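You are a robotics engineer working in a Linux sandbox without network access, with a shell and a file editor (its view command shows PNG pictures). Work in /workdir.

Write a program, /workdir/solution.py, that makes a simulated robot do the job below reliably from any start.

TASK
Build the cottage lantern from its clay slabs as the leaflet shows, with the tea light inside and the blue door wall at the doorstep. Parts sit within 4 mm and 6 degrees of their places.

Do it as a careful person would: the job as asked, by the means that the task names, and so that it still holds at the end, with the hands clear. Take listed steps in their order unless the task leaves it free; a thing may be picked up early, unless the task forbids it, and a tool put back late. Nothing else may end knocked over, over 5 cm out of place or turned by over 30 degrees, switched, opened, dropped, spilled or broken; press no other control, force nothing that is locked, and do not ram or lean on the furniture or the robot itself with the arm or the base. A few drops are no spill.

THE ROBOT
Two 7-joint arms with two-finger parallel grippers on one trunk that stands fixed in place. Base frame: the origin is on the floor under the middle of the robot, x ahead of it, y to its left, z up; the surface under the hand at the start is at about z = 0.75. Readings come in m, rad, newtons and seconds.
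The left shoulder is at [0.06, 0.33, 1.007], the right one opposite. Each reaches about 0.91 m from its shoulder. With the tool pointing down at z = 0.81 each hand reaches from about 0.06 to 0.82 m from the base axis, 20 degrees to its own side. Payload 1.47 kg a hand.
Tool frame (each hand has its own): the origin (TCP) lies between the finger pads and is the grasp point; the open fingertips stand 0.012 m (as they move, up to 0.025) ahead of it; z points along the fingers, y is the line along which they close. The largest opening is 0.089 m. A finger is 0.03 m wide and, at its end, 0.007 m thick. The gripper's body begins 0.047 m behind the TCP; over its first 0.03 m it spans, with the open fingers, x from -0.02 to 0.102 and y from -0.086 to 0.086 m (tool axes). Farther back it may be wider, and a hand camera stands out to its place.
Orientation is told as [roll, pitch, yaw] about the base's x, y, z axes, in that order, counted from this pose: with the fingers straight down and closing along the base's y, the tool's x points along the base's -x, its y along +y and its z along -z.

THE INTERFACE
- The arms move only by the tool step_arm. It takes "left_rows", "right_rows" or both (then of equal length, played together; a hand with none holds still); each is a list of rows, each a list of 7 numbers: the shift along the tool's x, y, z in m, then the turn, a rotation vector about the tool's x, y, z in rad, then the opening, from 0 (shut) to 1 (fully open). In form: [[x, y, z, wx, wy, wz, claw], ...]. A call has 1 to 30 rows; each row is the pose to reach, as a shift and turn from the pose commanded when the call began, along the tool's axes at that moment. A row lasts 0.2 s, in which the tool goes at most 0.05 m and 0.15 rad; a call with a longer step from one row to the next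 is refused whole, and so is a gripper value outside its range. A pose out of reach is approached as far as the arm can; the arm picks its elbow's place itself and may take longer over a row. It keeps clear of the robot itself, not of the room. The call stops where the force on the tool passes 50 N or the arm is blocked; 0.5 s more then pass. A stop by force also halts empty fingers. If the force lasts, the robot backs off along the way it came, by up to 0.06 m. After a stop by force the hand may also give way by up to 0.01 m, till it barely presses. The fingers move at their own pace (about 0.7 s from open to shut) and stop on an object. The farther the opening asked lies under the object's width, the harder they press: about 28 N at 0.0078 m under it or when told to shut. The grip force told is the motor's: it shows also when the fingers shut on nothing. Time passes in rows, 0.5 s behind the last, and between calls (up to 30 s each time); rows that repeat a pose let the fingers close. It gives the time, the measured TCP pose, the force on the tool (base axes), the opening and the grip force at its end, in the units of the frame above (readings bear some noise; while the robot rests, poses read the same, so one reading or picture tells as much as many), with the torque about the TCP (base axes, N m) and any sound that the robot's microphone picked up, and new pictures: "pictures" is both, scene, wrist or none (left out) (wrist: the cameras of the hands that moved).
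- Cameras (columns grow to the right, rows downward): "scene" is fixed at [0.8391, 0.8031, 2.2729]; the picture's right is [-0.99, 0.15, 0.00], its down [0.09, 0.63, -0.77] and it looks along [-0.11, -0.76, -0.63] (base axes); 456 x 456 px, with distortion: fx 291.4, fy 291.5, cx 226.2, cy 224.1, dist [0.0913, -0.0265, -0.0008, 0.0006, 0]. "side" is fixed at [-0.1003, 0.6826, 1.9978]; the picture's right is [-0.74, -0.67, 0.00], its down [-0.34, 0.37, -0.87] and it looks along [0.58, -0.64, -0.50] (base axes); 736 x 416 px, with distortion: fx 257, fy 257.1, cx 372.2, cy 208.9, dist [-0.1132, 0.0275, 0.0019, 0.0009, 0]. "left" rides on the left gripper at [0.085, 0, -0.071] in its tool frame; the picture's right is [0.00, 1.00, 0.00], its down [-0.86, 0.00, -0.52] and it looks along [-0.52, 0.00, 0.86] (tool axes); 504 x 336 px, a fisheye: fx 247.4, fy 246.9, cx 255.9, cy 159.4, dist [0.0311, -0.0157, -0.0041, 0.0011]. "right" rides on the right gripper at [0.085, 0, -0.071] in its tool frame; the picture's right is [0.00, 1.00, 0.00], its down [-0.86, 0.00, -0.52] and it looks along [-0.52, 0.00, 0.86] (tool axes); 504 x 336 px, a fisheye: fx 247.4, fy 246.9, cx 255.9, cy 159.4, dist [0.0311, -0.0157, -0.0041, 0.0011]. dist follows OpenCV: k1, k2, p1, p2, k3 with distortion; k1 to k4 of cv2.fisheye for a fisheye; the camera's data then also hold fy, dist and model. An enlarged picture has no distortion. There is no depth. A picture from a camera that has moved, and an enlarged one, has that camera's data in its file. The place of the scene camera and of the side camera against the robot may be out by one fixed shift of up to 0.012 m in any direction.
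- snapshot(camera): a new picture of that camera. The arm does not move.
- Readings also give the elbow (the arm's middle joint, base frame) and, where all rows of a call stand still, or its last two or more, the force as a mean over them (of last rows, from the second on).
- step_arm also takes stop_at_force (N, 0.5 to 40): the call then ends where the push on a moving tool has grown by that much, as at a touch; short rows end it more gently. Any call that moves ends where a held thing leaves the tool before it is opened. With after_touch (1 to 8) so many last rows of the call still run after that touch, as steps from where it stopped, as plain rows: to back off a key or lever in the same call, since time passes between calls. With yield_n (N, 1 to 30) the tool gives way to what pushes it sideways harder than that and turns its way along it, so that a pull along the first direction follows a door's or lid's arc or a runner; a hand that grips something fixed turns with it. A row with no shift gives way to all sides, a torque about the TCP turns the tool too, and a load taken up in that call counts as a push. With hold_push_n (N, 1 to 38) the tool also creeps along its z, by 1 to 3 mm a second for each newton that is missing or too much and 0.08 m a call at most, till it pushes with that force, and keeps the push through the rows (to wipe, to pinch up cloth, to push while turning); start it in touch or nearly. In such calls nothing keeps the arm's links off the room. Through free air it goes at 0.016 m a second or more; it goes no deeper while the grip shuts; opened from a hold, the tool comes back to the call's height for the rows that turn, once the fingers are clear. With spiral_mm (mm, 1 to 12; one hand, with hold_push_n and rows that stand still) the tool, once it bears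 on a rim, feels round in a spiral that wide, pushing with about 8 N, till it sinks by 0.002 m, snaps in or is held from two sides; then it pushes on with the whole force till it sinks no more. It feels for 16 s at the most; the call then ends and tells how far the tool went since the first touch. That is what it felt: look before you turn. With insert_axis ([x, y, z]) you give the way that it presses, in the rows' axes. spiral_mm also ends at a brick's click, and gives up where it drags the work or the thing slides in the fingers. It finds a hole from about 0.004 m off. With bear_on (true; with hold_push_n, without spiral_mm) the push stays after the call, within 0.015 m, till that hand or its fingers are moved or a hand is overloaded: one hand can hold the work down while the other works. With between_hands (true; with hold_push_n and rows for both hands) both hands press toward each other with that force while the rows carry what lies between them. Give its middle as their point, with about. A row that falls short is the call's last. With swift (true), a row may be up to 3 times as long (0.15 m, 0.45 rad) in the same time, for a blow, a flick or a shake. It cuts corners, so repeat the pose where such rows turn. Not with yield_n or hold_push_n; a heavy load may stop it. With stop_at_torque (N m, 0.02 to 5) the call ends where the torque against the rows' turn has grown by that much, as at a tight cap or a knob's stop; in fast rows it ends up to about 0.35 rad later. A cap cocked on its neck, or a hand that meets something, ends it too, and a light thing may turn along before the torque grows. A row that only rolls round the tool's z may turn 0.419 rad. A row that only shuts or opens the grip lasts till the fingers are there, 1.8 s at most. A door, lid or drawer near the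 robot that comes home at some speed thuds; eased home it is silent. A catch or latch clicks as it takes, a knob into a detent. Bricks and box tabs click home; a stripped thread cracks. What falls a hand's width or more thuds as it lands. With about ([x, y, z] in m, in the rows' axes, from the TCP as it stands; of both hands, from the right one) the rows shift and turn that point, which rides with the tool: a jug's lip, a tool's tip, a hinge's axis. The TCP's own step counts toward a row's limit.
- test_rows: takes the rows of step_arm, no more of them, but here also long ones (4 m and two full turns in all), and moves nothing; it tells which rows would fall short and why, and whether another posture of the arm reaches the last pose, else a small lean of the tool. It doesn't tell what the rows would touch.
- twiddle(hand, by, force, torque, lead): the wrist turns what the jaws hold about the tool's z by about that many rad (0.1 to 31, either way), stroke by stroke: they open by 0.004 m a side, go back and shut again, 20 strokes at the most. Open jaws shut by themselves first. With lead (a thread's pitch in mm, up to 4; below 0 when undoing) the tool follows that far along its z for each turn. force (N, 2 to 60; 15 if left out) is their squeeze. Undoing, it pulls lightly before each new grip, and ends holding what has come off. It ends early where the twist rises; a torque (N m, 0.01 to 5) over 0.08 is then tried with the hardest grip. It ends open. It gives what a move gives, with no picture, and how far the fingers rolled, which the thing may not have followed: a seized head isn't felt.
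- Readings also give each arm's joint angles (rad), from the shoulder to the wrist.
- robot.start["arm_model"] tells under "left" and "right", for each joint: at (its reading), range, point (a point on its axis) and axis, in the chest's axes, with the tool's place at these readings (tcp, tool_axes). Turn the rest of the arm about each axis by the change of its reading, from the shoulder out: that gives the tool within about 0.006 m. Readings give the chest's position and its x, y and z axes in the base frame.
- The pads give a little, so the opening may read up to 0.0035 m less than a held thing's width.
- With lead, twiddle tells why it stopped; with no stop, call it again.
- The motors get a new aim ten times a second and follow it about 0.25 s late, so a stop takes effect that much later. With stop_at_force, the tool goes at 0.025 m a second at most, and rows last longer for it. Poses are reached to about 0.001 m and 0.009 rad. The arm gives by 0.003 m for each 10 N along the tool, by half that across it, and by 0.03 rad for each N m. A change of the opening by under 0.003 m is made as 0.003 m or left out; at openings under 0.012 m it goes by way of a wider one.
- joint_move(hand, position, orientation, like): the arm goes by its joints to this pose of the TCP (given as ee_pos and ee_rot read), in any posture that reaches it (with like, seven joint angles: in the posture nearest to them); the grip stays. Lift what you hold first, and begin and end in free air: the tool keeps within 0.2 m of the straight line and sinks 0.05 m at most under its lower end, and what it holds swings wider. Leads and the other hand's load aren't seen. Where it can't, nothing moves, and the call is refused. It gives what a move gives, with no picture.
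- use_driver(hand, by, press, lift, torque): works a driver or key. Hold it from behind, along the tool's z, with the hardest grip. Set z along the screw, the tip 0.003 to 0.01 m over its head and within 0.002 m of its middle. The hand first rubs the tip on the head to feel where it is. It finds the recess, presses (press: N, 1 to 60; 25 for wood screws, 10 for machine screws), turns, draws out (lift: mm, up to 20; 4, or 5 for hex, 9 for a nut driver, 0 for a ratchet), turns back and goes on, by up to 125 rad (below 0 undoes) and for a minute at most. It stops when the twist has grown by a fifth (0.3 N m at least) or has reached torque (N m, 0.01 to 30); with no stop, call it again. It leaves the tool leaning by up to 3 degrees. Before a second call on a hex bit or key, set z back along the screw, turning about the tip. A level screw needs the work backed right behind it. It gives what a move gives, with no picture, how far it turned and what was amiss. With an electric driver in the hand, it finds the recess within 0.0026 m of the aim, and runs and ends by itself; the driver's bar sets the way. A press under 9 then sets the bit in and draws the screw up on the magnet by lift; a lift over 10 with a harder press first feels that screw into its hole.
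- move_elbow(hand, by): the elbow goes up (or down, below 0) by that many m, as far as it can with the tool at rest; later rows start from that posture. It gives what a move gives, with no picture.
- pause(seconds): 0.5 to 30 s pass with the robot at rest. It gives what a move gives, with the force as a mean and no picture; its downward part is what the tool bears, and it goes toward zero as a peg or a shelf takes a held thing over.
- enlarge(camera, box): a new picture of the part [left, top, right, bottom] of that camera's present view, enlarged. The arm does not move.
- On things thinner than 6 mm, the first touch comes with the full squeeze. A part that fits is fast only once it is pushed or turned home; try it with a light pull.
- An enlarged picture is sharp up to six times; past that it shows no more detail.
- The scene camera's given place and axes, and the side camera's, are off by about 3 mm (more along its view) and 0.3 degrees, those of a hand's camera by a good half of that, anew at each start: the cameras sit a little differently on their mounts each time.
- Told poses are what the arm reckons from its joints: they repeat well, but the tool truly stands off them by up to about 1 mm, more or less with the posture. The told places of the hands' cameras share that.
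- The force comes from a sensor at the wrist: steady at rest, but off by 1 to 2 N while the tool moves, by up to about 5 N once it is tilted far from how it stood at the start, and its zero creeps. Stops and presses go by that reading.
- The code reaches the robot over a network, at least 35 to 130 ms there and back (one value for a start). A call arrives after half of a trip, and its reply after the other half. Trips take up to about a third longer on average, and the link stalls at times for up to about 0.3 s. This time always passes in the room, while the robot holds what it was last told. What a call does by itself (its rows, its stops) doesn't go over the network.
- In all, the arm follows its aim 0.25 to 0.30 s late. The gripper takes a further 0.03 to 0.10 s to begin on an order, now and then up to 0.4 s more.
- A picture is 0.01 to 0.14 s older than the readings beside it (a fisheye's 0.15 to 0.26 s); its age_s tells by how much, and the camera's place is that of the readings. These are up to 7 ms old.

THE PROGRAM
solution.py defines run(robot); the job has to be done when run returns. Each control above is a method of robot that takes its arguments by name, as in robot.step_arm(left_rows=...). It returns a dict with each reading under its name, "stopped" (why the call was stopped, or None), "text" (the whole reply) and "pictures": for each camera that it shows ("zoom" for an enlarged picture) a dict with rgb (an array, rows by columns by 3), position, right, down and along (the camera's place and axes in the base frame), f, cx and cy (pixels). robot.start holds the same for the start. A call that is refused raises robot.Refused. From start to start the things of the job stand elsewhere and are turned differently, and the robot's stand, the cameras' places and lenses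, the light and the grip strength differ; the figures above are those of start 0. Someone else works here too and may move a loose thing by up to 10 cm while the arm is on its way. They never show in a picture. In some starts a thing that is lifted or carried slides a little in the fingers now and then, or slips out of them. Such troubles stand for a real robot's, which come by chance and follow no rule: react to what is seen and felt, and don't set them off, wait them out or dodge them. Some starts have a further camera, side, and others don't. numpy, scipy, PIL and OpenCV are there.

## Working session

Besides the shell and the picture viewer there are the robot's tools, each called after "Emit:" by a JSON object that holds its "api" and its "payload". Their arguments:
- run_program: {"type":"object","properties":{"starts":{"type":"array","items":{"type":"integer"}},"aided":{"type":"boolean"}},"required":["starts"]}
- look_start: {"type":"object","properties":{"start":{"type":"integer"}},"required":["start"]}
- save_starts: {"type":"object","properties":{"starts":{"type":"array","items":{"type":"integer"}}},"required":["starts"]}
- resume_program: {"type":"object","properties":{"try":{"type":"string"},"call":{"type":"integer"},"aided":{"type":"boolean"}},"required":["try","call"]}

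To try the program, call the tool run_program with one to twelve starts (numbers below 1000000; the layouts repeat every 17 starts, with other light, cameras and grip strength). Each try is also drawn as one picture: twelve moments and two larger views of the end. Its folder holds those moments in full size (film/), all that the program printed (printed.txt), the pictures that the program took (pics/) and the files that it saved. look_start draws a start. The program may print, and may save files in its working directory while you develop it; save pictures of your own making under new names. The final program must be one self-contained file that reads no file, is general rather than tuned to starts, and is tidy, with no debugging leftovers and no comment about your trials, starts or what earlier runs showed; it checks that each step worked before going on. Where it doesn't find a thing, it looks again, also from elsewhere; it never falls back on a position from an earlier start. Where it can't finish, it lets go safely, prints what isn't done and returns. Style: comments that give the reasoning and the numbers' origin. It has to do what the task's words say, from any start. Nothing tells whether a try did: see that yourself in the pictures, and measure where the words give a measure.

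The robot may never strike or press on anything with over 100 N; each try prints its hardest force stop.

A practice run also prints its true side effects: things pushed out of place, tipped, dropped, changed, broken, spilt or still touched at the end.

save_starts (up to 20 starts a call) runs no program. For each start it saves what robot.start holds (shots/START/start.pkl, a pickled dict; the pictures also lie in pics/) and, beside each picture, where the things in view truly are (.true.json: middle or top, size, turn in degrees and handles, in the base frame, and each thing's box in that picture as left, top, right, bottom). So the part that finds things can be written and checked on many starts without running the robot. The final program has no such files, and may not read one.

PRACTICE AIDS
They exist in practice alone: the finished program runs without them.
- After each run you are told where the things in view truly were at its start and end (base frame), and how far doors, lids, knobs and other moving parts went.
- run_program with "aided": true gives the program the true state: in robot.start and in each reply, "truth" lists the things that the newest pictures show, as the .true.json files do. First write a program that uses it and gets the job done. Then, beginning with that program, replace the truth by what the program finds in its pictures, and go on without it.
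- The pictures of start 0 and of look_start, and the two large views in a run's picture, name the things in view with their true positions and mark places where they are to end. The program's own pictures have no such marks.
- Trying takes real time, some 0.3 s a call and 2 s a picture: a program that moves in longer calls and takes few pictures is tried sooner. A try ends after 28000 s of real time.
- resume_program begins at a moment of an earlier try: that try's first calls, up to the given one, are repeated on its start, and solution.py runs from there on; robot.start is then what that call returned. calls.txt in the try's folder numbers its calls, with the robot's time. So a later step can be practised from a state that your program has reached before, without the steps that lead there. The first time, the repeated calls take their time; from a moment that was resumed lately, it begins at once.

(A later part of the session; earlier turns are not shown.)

```bash
cd /workdir; cat t42.py; cat t43.py; cat t40.py; cat dev.py; ls v | head -150
```

```text
"""replay the first survey of tries from their saved pictures; print weak finds, keep each material's tones"""
from dev import *
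from multiprocessing import Pool
cv2.setNumThreads(1)
def replay(run):
    F=sorted(glob.glob(f'{run}/pics/*zoom.png'),key=lambda f:int(os.path.basename(f).split('_')[0]))[:10];views=[]
    for half in (F[:5],F[5:]):
        P=[loadpic(f[:-4]) for f in half];a=Arm.__new__(Arm);a.picture=lambda pts:P[0];a.hand=Link(np.eye(4));a.width=FULL_WIDTH;a.calibrate()
        m=Link(a.mount,MOUNT_SLACK);V=[]
        for p in P[1:]:
            T=campose(p)@inverse(MOUNT);V.append(View(p,[Link(T,[.4,.4,.4,.07,.07,.07]),m],hand_bodies(T,FULL_WIDTH)))
        w=wood_tone(V)
        for v in V: v.wood=w
        views+=V
    return Scene(),views
def one(run):
    key='v/sv_'+os.path.basename(run)+'.pkl';S=sorted(glob.glob(run+'/*stock.pkl'))
    sc,views=load(S[0]) if S else load(key) if os.path.exists(key) else replay(run)
    if not os.path.exists(key): dump((sc,views),key)
    for v in views: sc.read(v)
    try: sc.take_stock(views)
    except Trouble as e: return f"{run} TROUBLE {e}"
    dump(sc,key.replace('sv_','sc_'));o=[]
    for p in (sc.slab,*sc.parts):
        if p.state==LOST: o.append(short(p.kind)+':LOST');continue
        b=sc.fitted(p,p.T,views,MM)
        if b.merit<.33: o.append(f"{short(p.kind)}:{b.merit:.2f}(c{b.colour:.1f} s{b.support:.1f} v{b.views:.1f})")
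    return f"{run[5:]} {views[0].wood}{views[4].wood} "+' '.join(o)
if __name__=='__main__':
    with Pool(2) as p:
        for r in p.imap(one,sorted(glob.glob('runs/'+sys.argv[1]+'_*'))): print(r,flush=True)
from dev import *
ims=[]
for r,I in (('022_start21',(0,1,3)),('021_start8',(0,))):
    sc,views=load(f'v/sv_{r}.pkl');[sc.read(v) for v in views];sc=load(f'v/sc_{r}.pkl');[sc.read(v) for v in views]
    for k in I: ims.append(np.vstack([views[k].smooth[...,::-1].astype('u1'),classmap(views[k])]))
sheet(ims,4,'v/a.png',600)
"""the cameras' cast, exposure, blur and grain over the saved starts"""
from dev import *
rows=[]
for s in sorted(int(d) for d in os.listdir('shots') if d.isdigit()):
    st=pickle.load(open(f'shots/{s}/start.pkl','rb'))
    for side in ('right','left'):
        p=st['pictures'][side];v=View(p,[]);w=wood_tone([v]);rgb=p['rgb'].astype('f4')
        m=(np.abs(tones(v.smooth)-w)<3*TONE_SPREAD).all(-1)
        g=rgb.mean(2);grain=np.median(np.abs(g-cv2.GaussianBlur(g,(0,0),1))[m]) if m.any() else 0
        sharp=np.percentile(np.abs(cv2.Laplacian(g,-1)),99.5)/np.percentile(np.abs(cv2.Laplacian(cv2.GaussianBlur(g,(0,0),2),-1)),99.5)
        rows.append((s,side=='left',*w,grain,sharp,m.mean()))
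R=np.array(rows)
for k,n in zip(range(2,8),'r/g g/b bright grain sharp share'.split()):
    o=np.argsort(R[:,k]);f=lambda I:' '.join(f"{int(R[i,0])}{'rl'[int(R[i,1])]}:{R[i,k]:.2f}" for i in I)
    print(n,'med',round(np.median(R[:,k]),2),'| low',f(o[:4]),'| high',f(o[-4:]))
from lantern import *
import json,glob,os
def loadpic(n):
    d=json.load(open(n+'.json'));d['rgb']=np.ascontiguousarray(cv2.imread(n+'.png')[...,::-1]);return d
def campose(d): 
    return pose(Rotation.from_matrix(np.array([d['right'],d['down'],d['along']]).T).as_matrix(),d['position'])
def overlay(view,traces,k=1,gamma=.7,label=''):
    im=(255*(view.smooth[...,::-1]/255.)**gamma).astype('u1');im=cv2.resize(im,None,fx=k,fy=k,interpolation=cv2.INTER_CUBIC)
    for t in traces:
        if t.view is not view: continue
        P,g,l=t.match(.3*MM);u=view.project(P)[0]
        for p,ll in zip(u,l):
            cv2.circle(im,(int((p[0]+.5)*k*16-8),int((p[1]+.5)*k*16-8)),16,(0,255,0) if ll>.4 else (0,0,255),-1,cv2.LINE_AA,4)
    cv2.putText(im,label,(3,14),0,.5,(255,255,0),1)
    return im
def sheet(ims,cols,out,size=None):
    if size: ims=[cv2.resize(i,None,fx=size/max(i.shape),fy=size/max(i.shape),interpolation=cv2.INTER_AREA) for i in ims]
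    h=max(i.shape[0] for i in ims);w=max(i.shape[1] for i in ims)
    ims=[np.pad(i,((0,h-i.shape[0]),(0,w-i.shape[1]),(0,0))) for i in ims]
    while len(ims)%cols: ims.append(np.zeros_like(ims[0]))
    cv2.imwrite(out,np.vstack([np.hstack(ims[i:i+cols]) for i in range(0,len(ims),cols)]))
NAMES={'green floor slab':'floor slab','battery tea light':'tea light','brown corner post':'corner post','crested roof piece':'crested roof'}
def truth_pose(t):
    kind=NAMES.get(t['name'],t['name']);sh=SHAPES[kind]
    return kind,shift(t['centre'])@turn(Z*t['yaw']*DEG)@shift(-sh.middle)
def truths(s):
    th={}
    for f in glob.glob(f'/workdir/shots/{s}/pics/*.true.json'):
        for t in json.load(open(f))['things']: th[(t['name'],tuple(t['centre']))]=t
    return list(th.values())
import pickle
def survey_pics(s):
    f=sorted(glob.glob(f'/workdir/runs/0[01][08]_start{s}/survey.pkl'))[-1]
    d=pickle.load(open(f,'rb'));return [(side,T,w,p) for k,side,T,w,p in d['pics'] if k=='survey'],d['mounts']
def ortho(view,z,xr=(.25,1.0),yr=(-.65,.55),res=.001):
    x,y=np.meshgrid(np.arange(xr[1],xr[0],-res),np.arange(yr[1],yr[0],-res),indexing='ij')
    P=np.stack([x,y,np.full_like(x,z)],-1);u=view.project(P)[0]
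    return sample(np.ascontiguousarray(view.smooth[...,::-1]).astype('u1'),u),view.shows(P)

PAL=np.array([(200,170,110),(90,110,130),(0,0,0),(0,200,0),(120,60,20),(255,0,0),(255,255,0),(0,80,255),(255,255,255),(200,0,200),(255,255,255)],'u1')[:,::-1]
def classmap(v):
    e=v.evidence;k=e[GREEN:].argmax(0)+GREEN;m=e[GREEN:].max(0)
    im=np.where((m>0)[...,None],PAL[k],np.where((e[BOARD]>0.3)[...,None],PAL[0],60)).astype('u1');return im
def survey_views(s):
    d=pickle.load(open(sorted(glob.glob(f'/workdir/runs/0[01][08]_start{s}/survey.pkl'))[-1],'rb'))
    pics,m=survey_pics(s);mounts={};vs=[]
    for sd in m:
        k,_,T,w,p=[x for x in d['pics'] if x[0]=='fingers' and x[1]==sd][0] if s else [x for x in d['pics'] if x[0]=='survey' and x[1]==sd][2]
        best=[]
        for dz in(-3,0,3):
            l=Link(m[sd],[2,2,2,.03,.03,.03]);l.T=shift(Z*dz*MM)@l.T
            B=hand_bodies(np.eye(4),w);fit(B[:2],[View(p,[l])],B[2:],reach=2*MM,cameras=True);best.append((B[0].support+B[1].support,l.T))
        mounts[sd]=Link(max(best,key=lambda b:b[0])[1],[.4,.4,.4,.15,.15,.15])
    wood={sd:wood_tone([View(p,[]) for q,_,_,p in pics if q==sd]) for sd in m}
    for sd,_,w,p in pics:
        tool=Link(campose(p)@inverse(m[sd]),[.4,.4,.4,.07,.07,.07])
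        v=View(p,[tool,mounts[sd]],hand_bodies(tool,w));v.side=sd;v.wood=wood[sd];vs.append(v)
    return vs
def draw(vs,B,out='v/a.png',cols=4,size=None,hide=True):
    ims=[]
    for v in vs:
        tr=[Trace(b,v,[*B,*v.hiders] if hide else [b],1*MM) for b in B]
        ims.append(overlay(v,[t for t in tr if len(t.points)],gamma=.9))
    sheet(ims,cols,out,size)

import io,copyreg,time,sys
np.set_printoptions(precision=2,suppress=True,linewidth=170)
ALL=dict(SHAPES,finger=FINGER,rack=RACK,palm=PALM)
class P(pickle.Pickler):
    def persistent_id(s,o):
        if isinstance(o,Shape): return next((k for k,v in ALL.items() if v is o),None)
        if getattr(o,'IS_ROBOT',0) is True: return 'robot'
    def reducer_override(s,o):
        if isinstance(o,View):
            d=dict(o.__dict__);d['smooth']=cv2.imencode('.png',(o.smooth*256).astype('u2'))[1];d['evidence']=None
            return (mkview,(d,))
        return NotImplemented
def mkview(d):
    v=View.__new__(View);v.__dict__.update(d);v.smooth=cv2.imdecode(d['smooth'],-1).astype('f4')/256;return v
class U(pickle.Unpickler):
    def persistent_load(s,k): return ALL.get(k)
def dump(o,f): P(open(f,'wb')).dump(o)
def load(f): return U(open(f,'rb')).load()
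def short(k): return k.replace(' wall','').replace('corner ','').replace('ridge ','').replace('floor ','')
def report(scene,tr,lim=3):
    """errors of the loose things against truth records"""
    out=[];E=[]
    for t in (scene.slab,*scene.parts):
        if t.state==LOST: out.append(short(t.kind)+':LOST');continue
        c=apply(t.T,t.shape.middle);d=[(norm(c-x['centre']),x) for x in tr if NAMES.get(x['name'],x['name'])==t.kind]
        tilt=np.arccos(np.clip(t.T[2,2],-1,1))/DEG
        if not d or (t.kind=='crested roof' and min(x[0] for x in d)>.05):
            out.append(f"{short(t.kind)}@{(c*1000).round().astype(int)}t{tilt:.0f}");continue
        e,x=min(d,key=lambda x:x[0]);E.append(e*1000)
        a=difference(t.kind,t.T,truth_pose(x)[1])[1]/DEG if not x['tilt'] else abs(tilt-x['tilt'])
        if e*1000>lim or a>5: out.append(f"{short(t.kind)}:err{e*1000:.0f}/{a:.0f}d")
    return f"med {np.median(E):.1f} "+' '.join(out)
class FakeRobot:
    IS_ROBOT=True
    def __init__(s,k): s.start=pickle.load(open(f'/workdir/shots/{k}/start.pkl','rb'))
a.png
b.png
before_tidy.py
c.png
d.png
final_025.py
jm.pkl
jm2.pkl
m0.png
m1.png
m2.png
m3.png
o0.txt
o1.txt
o2.txt
r0.txt
r12.txt
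s0.png
s1.png
s11.png
s16.png
s2.png
s3.png
s6.png
s8.png
sc_020_start1.pkl
sc_020_start10.pkl
sc_020_start11.pkl
sc_020_start2.pkl
sc_020_start8.pkl
sc_020_start9.pkl
sc_021_start12.pkl
sc_021_start13.pkl
sc_021_start14.pkl
sc_021_start15.pkl
sc_021_start16.pkl
sc_021_start8.pkl
sc_022_start17.pkl
sc_022_start21.pkl
sc_022_start23.pkl
sc_022_start30.pkl
sc_023_start17.pkl
sc_023_start25.pkl
sc_023_start28.pkl
sc_023_start31.pkl
sc_024_start19.pkl
sc_024_start20.pkl
sc_025_start101.pkl
sc_025_start1010.pkl
sc_025_start202.pkl
sc_025_start303.pkl
sc_025_start404.pkl
sc_025_start505.pkl
sc_025_start606.pkl
sc_025_start707.pkl
sc_025_start808.pkl
sc_025_start909.pkl
sc_026_start10205.pkl
sc_026_start11906.pkl
sc_026_start1700.pkl
sc_026_start3401.pkl
sc_026_start5102.pkl
sc_026_start6803.pkl
sc_026_start8504.pkl
scene0.pkl
scene1.pkl
scene11.pkl
scene16.pkl
scene2.pkl
scene3.pkl
scene6.pkl
scene8.pkl
sv_020_start1.pkl
sv_020_start10.pkl
sv_020_start11.pkl
sv_020_start2.pkl
sv_020_start8.pkl
sv_020_start9.pkl
sv_021_start12.pkl
sv_021_start13.pkl
sv_021_start14.pkl
sv_021_start15.pkl
sv_021_start16.pkl
sv_021_start8.pkl
sv_022_start17.pkl
sv_022_start21.pkl
sv_022_start23.pkl
sv_022_start30.pkl
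sv_023_start17.pkl
sv_023_start25.pkl
sv_023_start28.pkl
sv_023_start31.pkl
sv_024_start19.pkl
sv_024_start20.pkl
sv_025_start101.pkl
sv_025_start1010.pkl
sv_025_start202.pkl
sv_025_start303.pkl
sv_025_start404.pkl
sv_025_start505.pkl
sv_025_start606.pkl
sv_025_start707.pkl
sv_025_start808.pkl
sv_025_start909.pkl
sv_026_start10205.pkl
sv_026_start11906.pkl
sv_026_start1700.pkl
sv_026_start3401.pkl
sv_026_start5102.pkl
sv_026_start6803.pkl
sv_026_start8504.pkl
tones.npy
```

```bash
cd /workdir; cat src/55_scene.py; cat src/50_search.py
```

```text
# ------------------------------------------------------------------ the leaflet's steps

class Place:
    """Where one part belongs: mm from the middle of the slab's top, and quarter turns.

    entry is how far above its seat the part first comes between its neighbours. rests_on is
    the kind of part that it must line up with, and span the distance of those two spots from
    its middle; without them it lines up with the slab.
    """

    def __init__(self, kind, at, quarters, entry, rests_on=None, span=0):
        self.kind, self.T = kind, shift(np.array(at) * MM) @ turn(quarters * np.pi / 2 * Z)
        self.entry, self.rests_on, self.span = entry * MM, rests_on, span * MM
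        self.part = None


def leaflet_steps():
    """Heights add up from the parts' sizes: sockets 16 deep, posts 92, walls 38, notch 58."""
    x, y = SOCKET
    post = "corner post"
    return [
        [Place("tea light", (0, 0, -3), 0, 3)],
        [Place(post, (a * x, b * y, 30), k, 16) for k, (a, b) in enumerate([(1, 1), (-1, 1), (-1, -1), (1, -1)])],
        [Place("door wall", (0, -y, 0), 0, 76, post, x), Place("long grey wall", (0, y, 0), 0, 76, post, x),
         *[Place("short grey wall", (a * x, 0, 0), 1, 76, post, y) for a in (1, -1)]],
        [Place("window wall", (0, b * y, 38), 0, 38, post, x) for b in (1, -1)],
        [Place("gable wall", (a * x, 0, 38), 1, 38, post, y) for a in (1, -1)],
        [Place("ridge beam", (0, 0, 90.4), 0, 13, "gable wall", x)],
        [Place("crested roof", (a * 55.3, 0, 68.8), 0, 18, "ridge beam", 25) for a in (1, -1)],
        [Place("chimney roof", (0, 0, 68.8), 0, 12, "ridge beam", 25)],
        [Place("chimney pot", (0, 0, 139.3), 0, 12, "chimney roof", 5)],
    ]


ROUND = ("tea light", "chimney pot")
RIVALS = {"chimney roof": "crested roof", "crested roof": "chimney roof"}   # alike but for a tenth


def symmetries(kind):
    """The turns that leave a part looking the same."""
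    if kind in ROUND:
        return turns(np.outer(np.arange(12) * np.pi / 6, Z))
    return turns([0 * Z, np.pi * (unit(X + Y) if kind == "corner post" else Z)])


def lookalikes(kind):
    """The turns that only change details: a post's grooves, the pot's taper, a wall's top."""
    spins = {"corner post": np.outer([1, 2, 3], np.pi / 2 * Z), "floor slab": [np.pi * Z],
             "chimney pot": [np.pi * X], "window wall": [np.pi * X], "door wall": [np.pi * X]}
    return [about_middle(SHAPES[kind], spin) for spin in spins.get(kind, [])]


def difference(kind, a, b):
    """How far apart two poses of a part are: its middle (m), and the least turn (rad)."""
    change = inverse(a) @ b
    if kind in ROUND:
        angle = np.arccos(np.clip(change[2, 2], -1, 1))
    else:
        angle = min(norm(rotvec(change @ same)) for same in symmetries(kind))
    middle = SHAPES[kind].middle
    return norm(apply(change, middle) - middle), angle


# ------------------------------------------------------------------ what lies where

LOST, LOOSE, HELD, PLACED = "lost", "loose", "held", "placed"
# The pads fix a held part but for a slide between them: along the tool's x and z, and about its y.
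GRIP_SLACK = [.8, .2, .6, .3, .6, .3]


class Thing(Body):
    def __init__(self, kind):
        super().__init__(SHAPES[kind], np.eye(4))
        self.kind, self.state, self.place, self.seat, self.lay = kind, LOST, None, None, None

    def set(self, state, *chain, place=None):
        """A placed part's chain is the site and its seat; a held one's the hand, a slide and the grip."""
        if self.place:
            self.place.part = None
        self.state, self.place = state, place
        if chain:
            self.chain = Chained(chain).chain
        if place:
            place.part, self.seat = self, self.chain[1].T


class Scene:
    """All that is known about the bench."""

    def __init__(self):
        self.steps = leaflet_steps()
        self.board = self.leaflet = None
        self.slab, self.site = Thing("floor slab"), Link(np.eye(4))   # placed parts move with the site
        self.racks = []
        # Larger things are sought first, as a small shape would fit into a large one's colour.
        self.parts = sorted((Thing(place.kind) for step in self.steps for place in step),
                            key=lambda part: -part.shape.radius)

    def bodies(self, *but):
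        things = [thing for thing in (self.slab, *self.parts) if thing.state != LOST]
        return [body for body in (*things, *self.racks, self.leaflet) if body and body not in but]

    def ground(self, points):
        """The height of the table, the board or the slab under each point."""
        if self.board is None:
            return np.full(points.shape[:-1], TABLE_HEIGHT)
        height = np.full(points.shape[:-1], self.board.T[2, 3])
        tops = [(self.board.T @ shift(10 * MM * Z), (160, 400))]   # each with its half sizes
        if self.slab.state != LOST:
            tops.append((self.site.T, (92, 74)))
        for T, half in tops:
            over = (np.abs(apply(inverse(T), points)[..., :2]) < np.array(half) * MM).all(-1)
            height = np.where(over, T[2, 3], height)
        return height

    def loose(self):
        return [part for part in self.parts if part.state == LOOSE]

    def placed(self):
        return [part for part in self.parts if part.state == PLACED]

    def settled(self, shape, T):
        """The pose lowered onto the ground, and set square if it lies nearly flat on even ground."""
        up = T[2, :3]
        square = np.round(up)
        if square @ up > np.cos(6 * DEG) and norm(square) == 1:
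            flat = T @ about_middle(shape, np.cross(square, up))
            corners = apply(flat, shape.hull)
            if np.ptp(self.ground(corners[corners[:, 2] < corners[:, 2].min() + 2 * MM])) == 0:
                T = flat
        corners = apply(T, shape.hull)
        drop = (corners[:, 2] - self.ground(corners)).min()
        return shift(-drop * Z) @ T if abs(drop) < 4 * MM else T   # else it lies on something

    def lay(self, thing, T):
        """Note that the thing lies here. The slab (22 mm) lies level on the board (10 mm)."""
        if thing is self.slab:
            self.site.reset(frame(Z, T[:3, 0], [*T[:2, 3], self.board.T[2, 3] + 32 * MM]))
            thing.set(LOOSE, self.site)
        else:
            thing.set(LOOSE, T)
            thing.lay = T

    def read(self, view):
        """Tell the view's colours, leaving out the leaflet and the room."""
        view.classify(self.board)
        if self.leaflet:
            view.claim(view.covered(self.leaflet, 2))
            view.drop_background(TABLE_HEIGHT)
        return view

    def find_furniture(self, views):
        """The board, then the leaflet behind it, whose drawings must not be taken for parts."""
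        for T in search("board", views, self.ground)[:1]:
            T = frame(Z, T[:3, 0] * np.sign(T[0, 0]), T[:3, 3])   # its x away from the robot
            board = Body(SHAPES["board"], Link(T, [20, 20, 1, .1, .1, 3]))
            fit([board], views, reach=20 * MM)
            if board.support > 0.3:
                self.board = board
                leaflet = Body(SHAPES["leaflet"], Link(leaflet_pose(views, board), [5, 5, 1, .1, .1, 2]))
                fit([leaflet], views, reach=5 * MM)
                self.leaflet = Body(leaflet.shape, leaflet.T)
                for view in views:
                    self.read(view)

    def fitted(self, thing, T, views, reach, kind=None):
        """A copy of the thing (or one of another kind in its stead), fitted from this pose,
        with its colour score and its merit. The slab is fitted with what stands on it, and as
        that hides more and more of it, each has a say in the merit by the edges that it shows."""
        riders = self.placed() if thing is self.slab else []
        others, middle = self.bodies(thing, *riders), shift(apply(T, thing.shape.middle))
        link = Link(middle, [5, 5, 1, .2, .2, 3] if thing is self.slab else [5, 5, 1.5, 3, 3, 5])
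        body = Body(SHAPES[kind or thing.kind], link, inverse(middle) @ T)
        whole = [body, *[Body(part.shape, *body.chain, part.chain[1].T) for part in riders]]
        fit(whole, views, others, reach)
        colours, sights = np.transpose([agreement(each, views, others + [rest for rest in whole if rest is not each])
                                        for each in whole])
        body.colour, body.views = colours[0], sights.max()
        # A glimpse proves little, and parts seldom come to rest upside down.
        body.weight = body.views / (body.views + 0.1 * len(views))
        body.weight *= 0.8 if body.T[2, 2] < -0.3 and thing.kind != "corner post" else 1
        merits = np.sqrt(np.maximum(colours, 0)) * [each.support for each in whole]
        body.merit = body.weight * np.average(merits, weights=[each.seen + 1e-9 for each in whole])
        return body

    def refit(self, thing, T, views, reach=3 * MM):
        """Fit the thing near this pose, then see which way round it is: the way that accounts
        for the most edges, if it beats the present one by 8 mm of them. The slab keeps its way
        round once walls may hide its doorstep."""
        body = self.fitted(thing, T, views, reach)
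        built_on = thing is self.slab and any("wall" in part.kind for part in self.placed())
        if built_on and thing.state != LOST:
            return body
        ways = [body, *[self.fitted(thing, body.T @ same, views, MM) for same in lookalikes(thing.kind)]]
        scores = [way.seen * (way.support - 0.5 * body.support) * way.weight for way in ways]
        scores[0] += 8 * MM
        body = ways[np.argmax(scores)]
        if thing.kind in RIVALS and thing.state != PLACED:
            if self.fitted(thing, body.T, views, MM, RIVALS[thing.kind]).merit > 1.05 * body.merit:
                body.merit = body.support = 0
        return body

    def find(self, thing, views):
        """Seek the thing among the colours that nothing else accounts for. A part that has
        slipped may also have dropped into its place; a placed one is sought only away from it."""
        views = [view.without(self.bodies(thing), thing.shape.colour) for view in views]
        poses = [*search(thing.kind, views, self.ground),
                 *[self.goal(place) for place in self.open_places() if place.kind == thing.kind]]
        finds = sorted((self.fitted(thing, T, views, 3 * MM) for T in poses), key=lambda body: -body.merit)
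        for find in itertools.takewhile(lambda body: body.merit > FOUND, finds):
            body = self.refit(thing, find.T, views, MM)
            if body.merit > FOUND and (thing.state != PLACED or difference(thing.kind, thing.T, body.T)[0] > 0.05):
                return self.lay(thing, self.settled(thing.shape, body.T))

    def open_places(self):
        """The empty places of the leaflet's first unfinished step, far ones first, so that the
        hand needn't reach over what it has just set."""
        for step in self.steps:
            empty = [place for place in step if not place.part]
            if empty:
                return sorted(empty, key=lambda place: -(self.site.T @ place.T)[0, 3])
        return []

    def sits_in(self, place, T):
        """Whether the pose is within 3 mm and 4.5 degrees of the place: 3/4 of what is asked."""
        apart, turned = difference(place.kind, self.goal(place), T)
        return apart < 3 * MM and turned < 4.5 * DEG

    def put_in(self, part, place):
        """Count the part as placed, turned the way round that it is."""
        seats = place.T @ symmetries(part.kind)
        seat = min(seats, key=lambda seat: offset(self.site.T @ seat, part.T)[1])
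        part.set(PLACED, self.site, seat, place=place)

    def adjust(self, views):
        """Fit the survey's cameras to the things found, and these to the cameras."""
        things = [self.slab, *self.loose()]
        bodies = [Body(body.shape, Link(pose(place=body.T[:3, 3]), [3, 3, .5, .3, .3, 2]), pose(body.T[:3, :3]))
                  for body in things]
        self.board.chain[0].reset(frame(Z, self.board.T[:3, 0], self.board.T[:3, 3]), [3, 3, .3, .02, .02, 1])
        fit([self.board, *bodies], views, self.bodies(*things), 3 * MM, cameras=True)
        for thing, body in zip(things, bodies):
            self.lay(thing, self.settled(thing.shape, body.T))

    def line_up(self, view, held=None):
        """Fit the slab, what stands on it and the part in the hand to one picture. What the
        camera and the joints are out by then shifts them all alike, and drops out.

        Placed parts have up to 0.6 mm of play.
        """
        house = [self.slab, *self.placed()]
        moving = house + [held] * bool(held)

        def support_from(site):
            self.lay(self.slab, site)
            self.site.reset(self.site.T, [3, 3, .7, .1, .1, 1])
            for part in house[1:]:
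                part.chain[1].reset(part.seat, [.6, .6, .4, .7, .7, 1])
            if held:
                held.chain[1].reset(np.eye(4), GRIP_SLACK)
            for link in view.chain:
                link.T = link.first
            fit(moving, [view], self.bodies(*moving), 2 * MM, cameras=True)
            # A house of which under 50 mm of edge show gets the benefit of the doubt.
            return np.average([1, *[body.support for body in house]], weights=[0.05, *[body.seen for body in house]])

        # Chance gives a support of 0.2 and a true fit about 0.75. In between, the fit may have
        # caught the wrong ones of the many parallel edges.
        starts = [self.site.T, *[shift(6 * MM * level(k * np.pi / 4)) @ self.site.T for k in range(8)]]
        support = support_from(starts[0])
        if support < 0.6:
            support = support_from(max(starts, key=support_from))
        if support < 0.4:
            support_from(starts[0])
            raise Trouble("the floor slab isn't where it was")

    def follow_slide(self, part, view):
        """Find the held part anew if it has slid in the fingers.

        A wall shows the camera little but its edge, so a wrong pose may fit nearly as well as
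        the true one. Merit is therefore counted in length of edge that the picture bears out,
        with 8 mm^2 of the part's colour worth 1 mm. A slide has to gain 15 mm, and a further
        one for each degree and for each millimetre that it doesn't go the way of gravity.
        """
        hand, _, grip = part.chain
        others = self.bodies(part)
        alone = view.without(others, part.shape.colour)
        fall = -hand.T[2, :3] * [1, 0, 1]
        pixel = (view.project(apply(part.T, part.shape.middle))[1] / view.f) ** 2

        def fitted(slide, slack):
            body = Body(part.shape, hand.T, Link(slide, slack), grip.T)
            fit([body], [view], others, 1.5 * MM)
            slide = body.chain[1].T
            aside = slide[:3, 3] - max(slide[:3, 3] @ fall, 0) * fall
            body.merit = (body.proof - norm(aside) - norm(rotvec(slide)) / DEG * MM
                          + alone.evidence[part.shape.colour][view.covered(body)].sum() * pixel / (8 * MM))
            return body

        stayed = fitted(np.eye(4), GRIP_SLACK)
        slides = [shift(drop * MM * fall) @ turn(angle * DEG * Y) for drop in (3, 6, 10) for angle in (-5, 0, 5)]
        if stayed.support < 0.7:
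            grid = np.array([shift([x * MM, 0, z * MM]) @ turn(angle * DEG * Y) for x, z, angle in
                             itertools.product(range(-15, 16, 3), range(-9, 22, 3), range(-60, 61, 4))])
            slides += [*grid[np.argsort(-colour_score(part.shape, hand.T @ grid @ grip.T, [alone], 600))[:36:3]]]
        best = max((fitted(slide, [2, .2, 2, .3, 3, .3]) for slide in slides), key=lambda body: body.merit)
        if best.merit > stayed.merit + 15 * MM:
            part.set(HELD, hand, np.eye(4), inverse(hand.T) @ best.T)

    def check(self, thing, views):
        """Fit a loose thing anew. One that the views would show and don't is lost; one that is
        hidden is taken to be where it was."""
        body = self.refit(thing, thing.T, views)
        if body.merit > FOUND:
            self.lay(thing, self.settled(thing.shape, body.T))
        elif body.views > 0.5:
            thing.set(LOST)

    def take_stock(self, views):
        """Check each thing against a survey's views, and seek those that are lost."""
        if self.board is None:
            self.find_furniture(views)
        if self.board is None:
            raise Trouble("the board isn't found")
        for thing in (self.slab, *self.parts):
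            if thing.state == LOOSE:
                self.check(thing, views)
        if self.slab.state == LOST:
            self.find(self.slab, views)
        if self.slab.state == LOST:
            raise Trouble("the floor slab isn't found")
        self.adjust(views)
        for part in 2 * self.parts:   # in the second round the others have claimed their colours
            if part.state == LOST:
                self.find(part, views)
        # The house's shade may spoil the look of a placed part, so that it counts as knocked
        # out only if it is found elsewhere.
        for part in self.placed():
            body = self.fitted(part, part.T, views, 2 * MM)
            if body.views > 1 and body.merit < FOUND / 2:
                self.find(part, views)
        self.adjust(views)
        if not self.racks:
            self.add_racks()
        for place, part in itertools.product(self.open_places(), self.parts):
            if part.state == LOOSE and part.kind == place.kind and self.sits_in(place, part.T):
                self.put_in(part, place)

    def add_racks(self):
        """Each wall that stands on the board at first is held by two low strips."""
        for part in self.loose():
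            if "wall" in part.kind and part.T[2, 2] > 0.95:
                self.racks.append(Body(RACK, frame(Z, part.T[:3, 0], part.T[:3, 3])))

    def goal(self, place):
        """The place's pose, moved along with the parts that it rests on or slides between."""
        T = place.T
        supports = [part for part in self.placed() if part.kind == place.rests_on]
        if supports:
            spots, moves = apply(T, np.outer([-1, 1], place.span * X) + place.entry * Z), []
            for spot in spots:
                part = min(supports, key=lambda part: norm(part.place.T[:2, 3] - spot[:2]))
                moves.append(apply(part.chain[1].T @ inverse(part.seat), spot) - spot)
            skew = (moves[1] - moves[0]) @ T[:3, 1] / (2 * place.span)
            T = shift(np.mean(moves, 0) * [1, 1, 0]) @ T @ turn(skew * Z)
        return self.site.T @ T


# ------------------------------------------------------------------ finding things by colour

BENCH = np.array([[0.2, -0.65], [0.92, 0.55]])   # nothing outside this is within the hands' reach
TABLE_HEIGHT = 0.75
FOUND = 0.2   # the least merit of a find: edges met by mere chance give 0.2 with perfect colour
CHANCE = np.random.default_rng(0)

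# The directions, in a part's own axes, that may point down when it rests.
RESTS = {"tea light": [-Z, X, [0.75, 0, 0.66]], "corner post": [-Z, X], "ridge beam": [-Z, Y, Z],
         "crested roof": [-Z, X, [0, 0.72, 0.69]], "chimney roof": [-Z, X, [0, 0.72, 0.69]],
         "chimney pot": [-Z, X], **{kind: [-Z, Y] for kind in SHAPES if "wall" in kind}}


def about_middle(shape, spin):
    return shift(shape.middle) @ turn(spin) @ shift(-shape.middle)


def turns(spins):
    T = np.tile(np.eye(4), (len(spins), 1, 1))
    T[:, :3, :3] = Rotation.from_rotvec(spins).as_matrix()
    return T


def colour_score(shape, poses, views, count):
    """For each pose, the evidence summed over the pixels that the shape would cover.
    count samples stand for its whole surface."""
    points, normals = np.float32(shape.points[:count]), np.float32(shape.normals[:count])
    score = np.zeros(len(poses))
    middles = poses[:, :3, :3] @ shape.middle + poses[:, :3, 3]
    for view in views:
        near = np.flatnonzero(view.shows(middles, -2.5 * shape.radius * view.f))
        local = np.float32(inverse(view.T) @ poses[near])
        x, y, z = (local[:, :3, :3] @ points.T + local[:, :3, 3:]).transpose(1, 0, 2)
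        eyes = -np.einsum("nji,nj->ni", local[:, :3, :3], local[:, :3, 3])
        z = np.maximum(z, 0.03)
        area = np.maximum(eyes @ normals.T - (points * normals).sum(1), 0) / (z * z * z)
        column, row = [(a / z * view.f + np.float32(c + 0.5)).astype(np.int32) for a, c in zip((x, y), view.centre)]
        area *= (column > 0) & (column < view.size[0]) & (row > 0) & (row < view.size[1])
        index = (shape.colours[:count] * view.size[1] + row) * view.size[0] + column
        score[near] += (view.evidence.take(index, mode="clip") * area).sum(1)
    return score


def distinct(shape, poses, scores, count):
    """The best poses, leaving out those that lie nearly on a better one."""
    order = np.argsort(-scores)[:600]
    middles = poses[order, :3, :3] @ shape.middle + poses[order, :3, 3]
    heights, chosen, left = poses[order, 2, :3], [], np.ones(len(order), bool)
    while left.any() and len(chosen) < count:
        k = left.argmax()
        chosen.append(order[k])
        left &= (norm(middles - middles[k]) > 0.6 * shape.radius) | (heights @ heights[k] < 0.8)
    return poses[chosen]


def search(kind, views, ground):
    """A few poses at which a thing of this kind, at rest, fits the colours best."""
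    shape = SHAPES[kind]
    centred = shift(-shape.middle)

    def rested(axes, middles):
        poses = axes @ centred
        poses[:, :3, 3] += middles
        corners = shape.hull @ poses[:, :3, :3].transpose(0, 2, 1) + poses[:, None, :3, 3]
        poses[:, 2, 3] += (ground(corners) - corners[..., 2]).max(1)
        return poses

    # Seeds: each rest pose, turned at random, on the rays of pixels that have the colour.
    seeds = []
    for down, view in itertools.product(RESTS.get(kind, [-Z]), views):
        pixels = np.argwhere(view.evidence[shape.colour] > 0.3)[:, ::-1]
        rest = inverse(frame(-np.array(down, float), Y + 0.01 * X))
        height = ground(np.zeros(3)) + 5 * MM - apply(rest @ centred, shape.hull)[:, 2].min()
        middles = view.at_height(pixels, height)
        middles = middles[((middles[:, :2] > BENCH[0]) & (middles[:, :2] < BENCH[1])).all(1)]
        if len(middles) > 10:
            middles = CHANCE.choice(middles, min(900, 3 * len(middles)))
            seeds.append(rested(turns(np.outer(CHANCE.uniform(-np.pi, np.pi, len(middles)), Z)) @ rest, middles))
    if not seeds:
        return []
    poses = np.vstack(seeds)
    poses = distinct(shape, poses, colour_score(shape, poses, views, 80), 16)
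    # Each seed climbs by ever smaller random steps. A third of the steps tilt it as well, as
    # parts may lie across an edge; some turn it half round, which an outline barely shows.
    for stage, size in enumerate(np.exp(np.arange(np.log(0.3 * shape.radius), np.log(0.6 * MM), -0.22))):
        parents = np.repeat(poses, 40, axis=0)
        step = size * CHANCE.normal(size=(len(parents), 6)) * (CHANCE.random((len(parents), 6)) < 0.6)
        step[::40] = 0
        spins = step[:, 3:] * Z / shape.radius
        if kind in RESTS:
            spins[1::3, :2] = step[1::3, 3:5] / shape.radius
        spins[2::8, 2] += np.pi
        middles = parents[:, :3, :3] @ shape.middle + parents[:, :3, 3] + step[:, :3]
        parents[:, :3, 3] = 0
        children = rested(turns(spins) @ parents, middles)
        scores = colour_score(shape, children, views, 150 + 30 * stage).reshape(len(poses), -1)
        best = scores.argmax(1) + 40 * np.arange(len(poses))
        poses = distinct(shape, children[best], scores.max(1), max(6, 16 - 2 * stage))
    return poses


def leaflet_pose(views, board):
    """The pose behind the board at which the leaflet's rim has paper inside and none outside."""
    up = unit(np.array([152.0, 0, 267]))   # along the sheet, as in leaflet_shape
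    rim = [(y * Y, -up) for y in np.linspace(-0.2, 0.2, 20)]
    rim += [(side * 0.21 * Y + high * up, side * Y) for side in (-1, 1) for high in np.linspace(0.01, 0.12, 8)]
    points, outward = np.transpose(rim, (1, 0, 2))
    grid = np.array(list(itertools.product(np.arange(0.16, 0.26, 0.005), np.arange(-0.12, 0.12, 0.006),
                                           np.arange(-12, 12, 1.2) * DEG)))
    poses = turns(grid[:, 2:] * Z)
    poses[:, :2, 3] = grid[:, :2]
    poses, score = board.T @ poses, 0
    for view, side in itertools.product(views, (-1, 1)):
        probes = (points + side * 5 * MM * outward) @ poses[:, :3, :3].transpose(0, 2, 1) + poses[:, None, :3, 3]
        paper = view.evidence_at(view.project(probes)[0], CREAM) > 0
        score -= side * (paper * view.shows(probes)).sum(1)
    return poses[np.argmax(score)]
```

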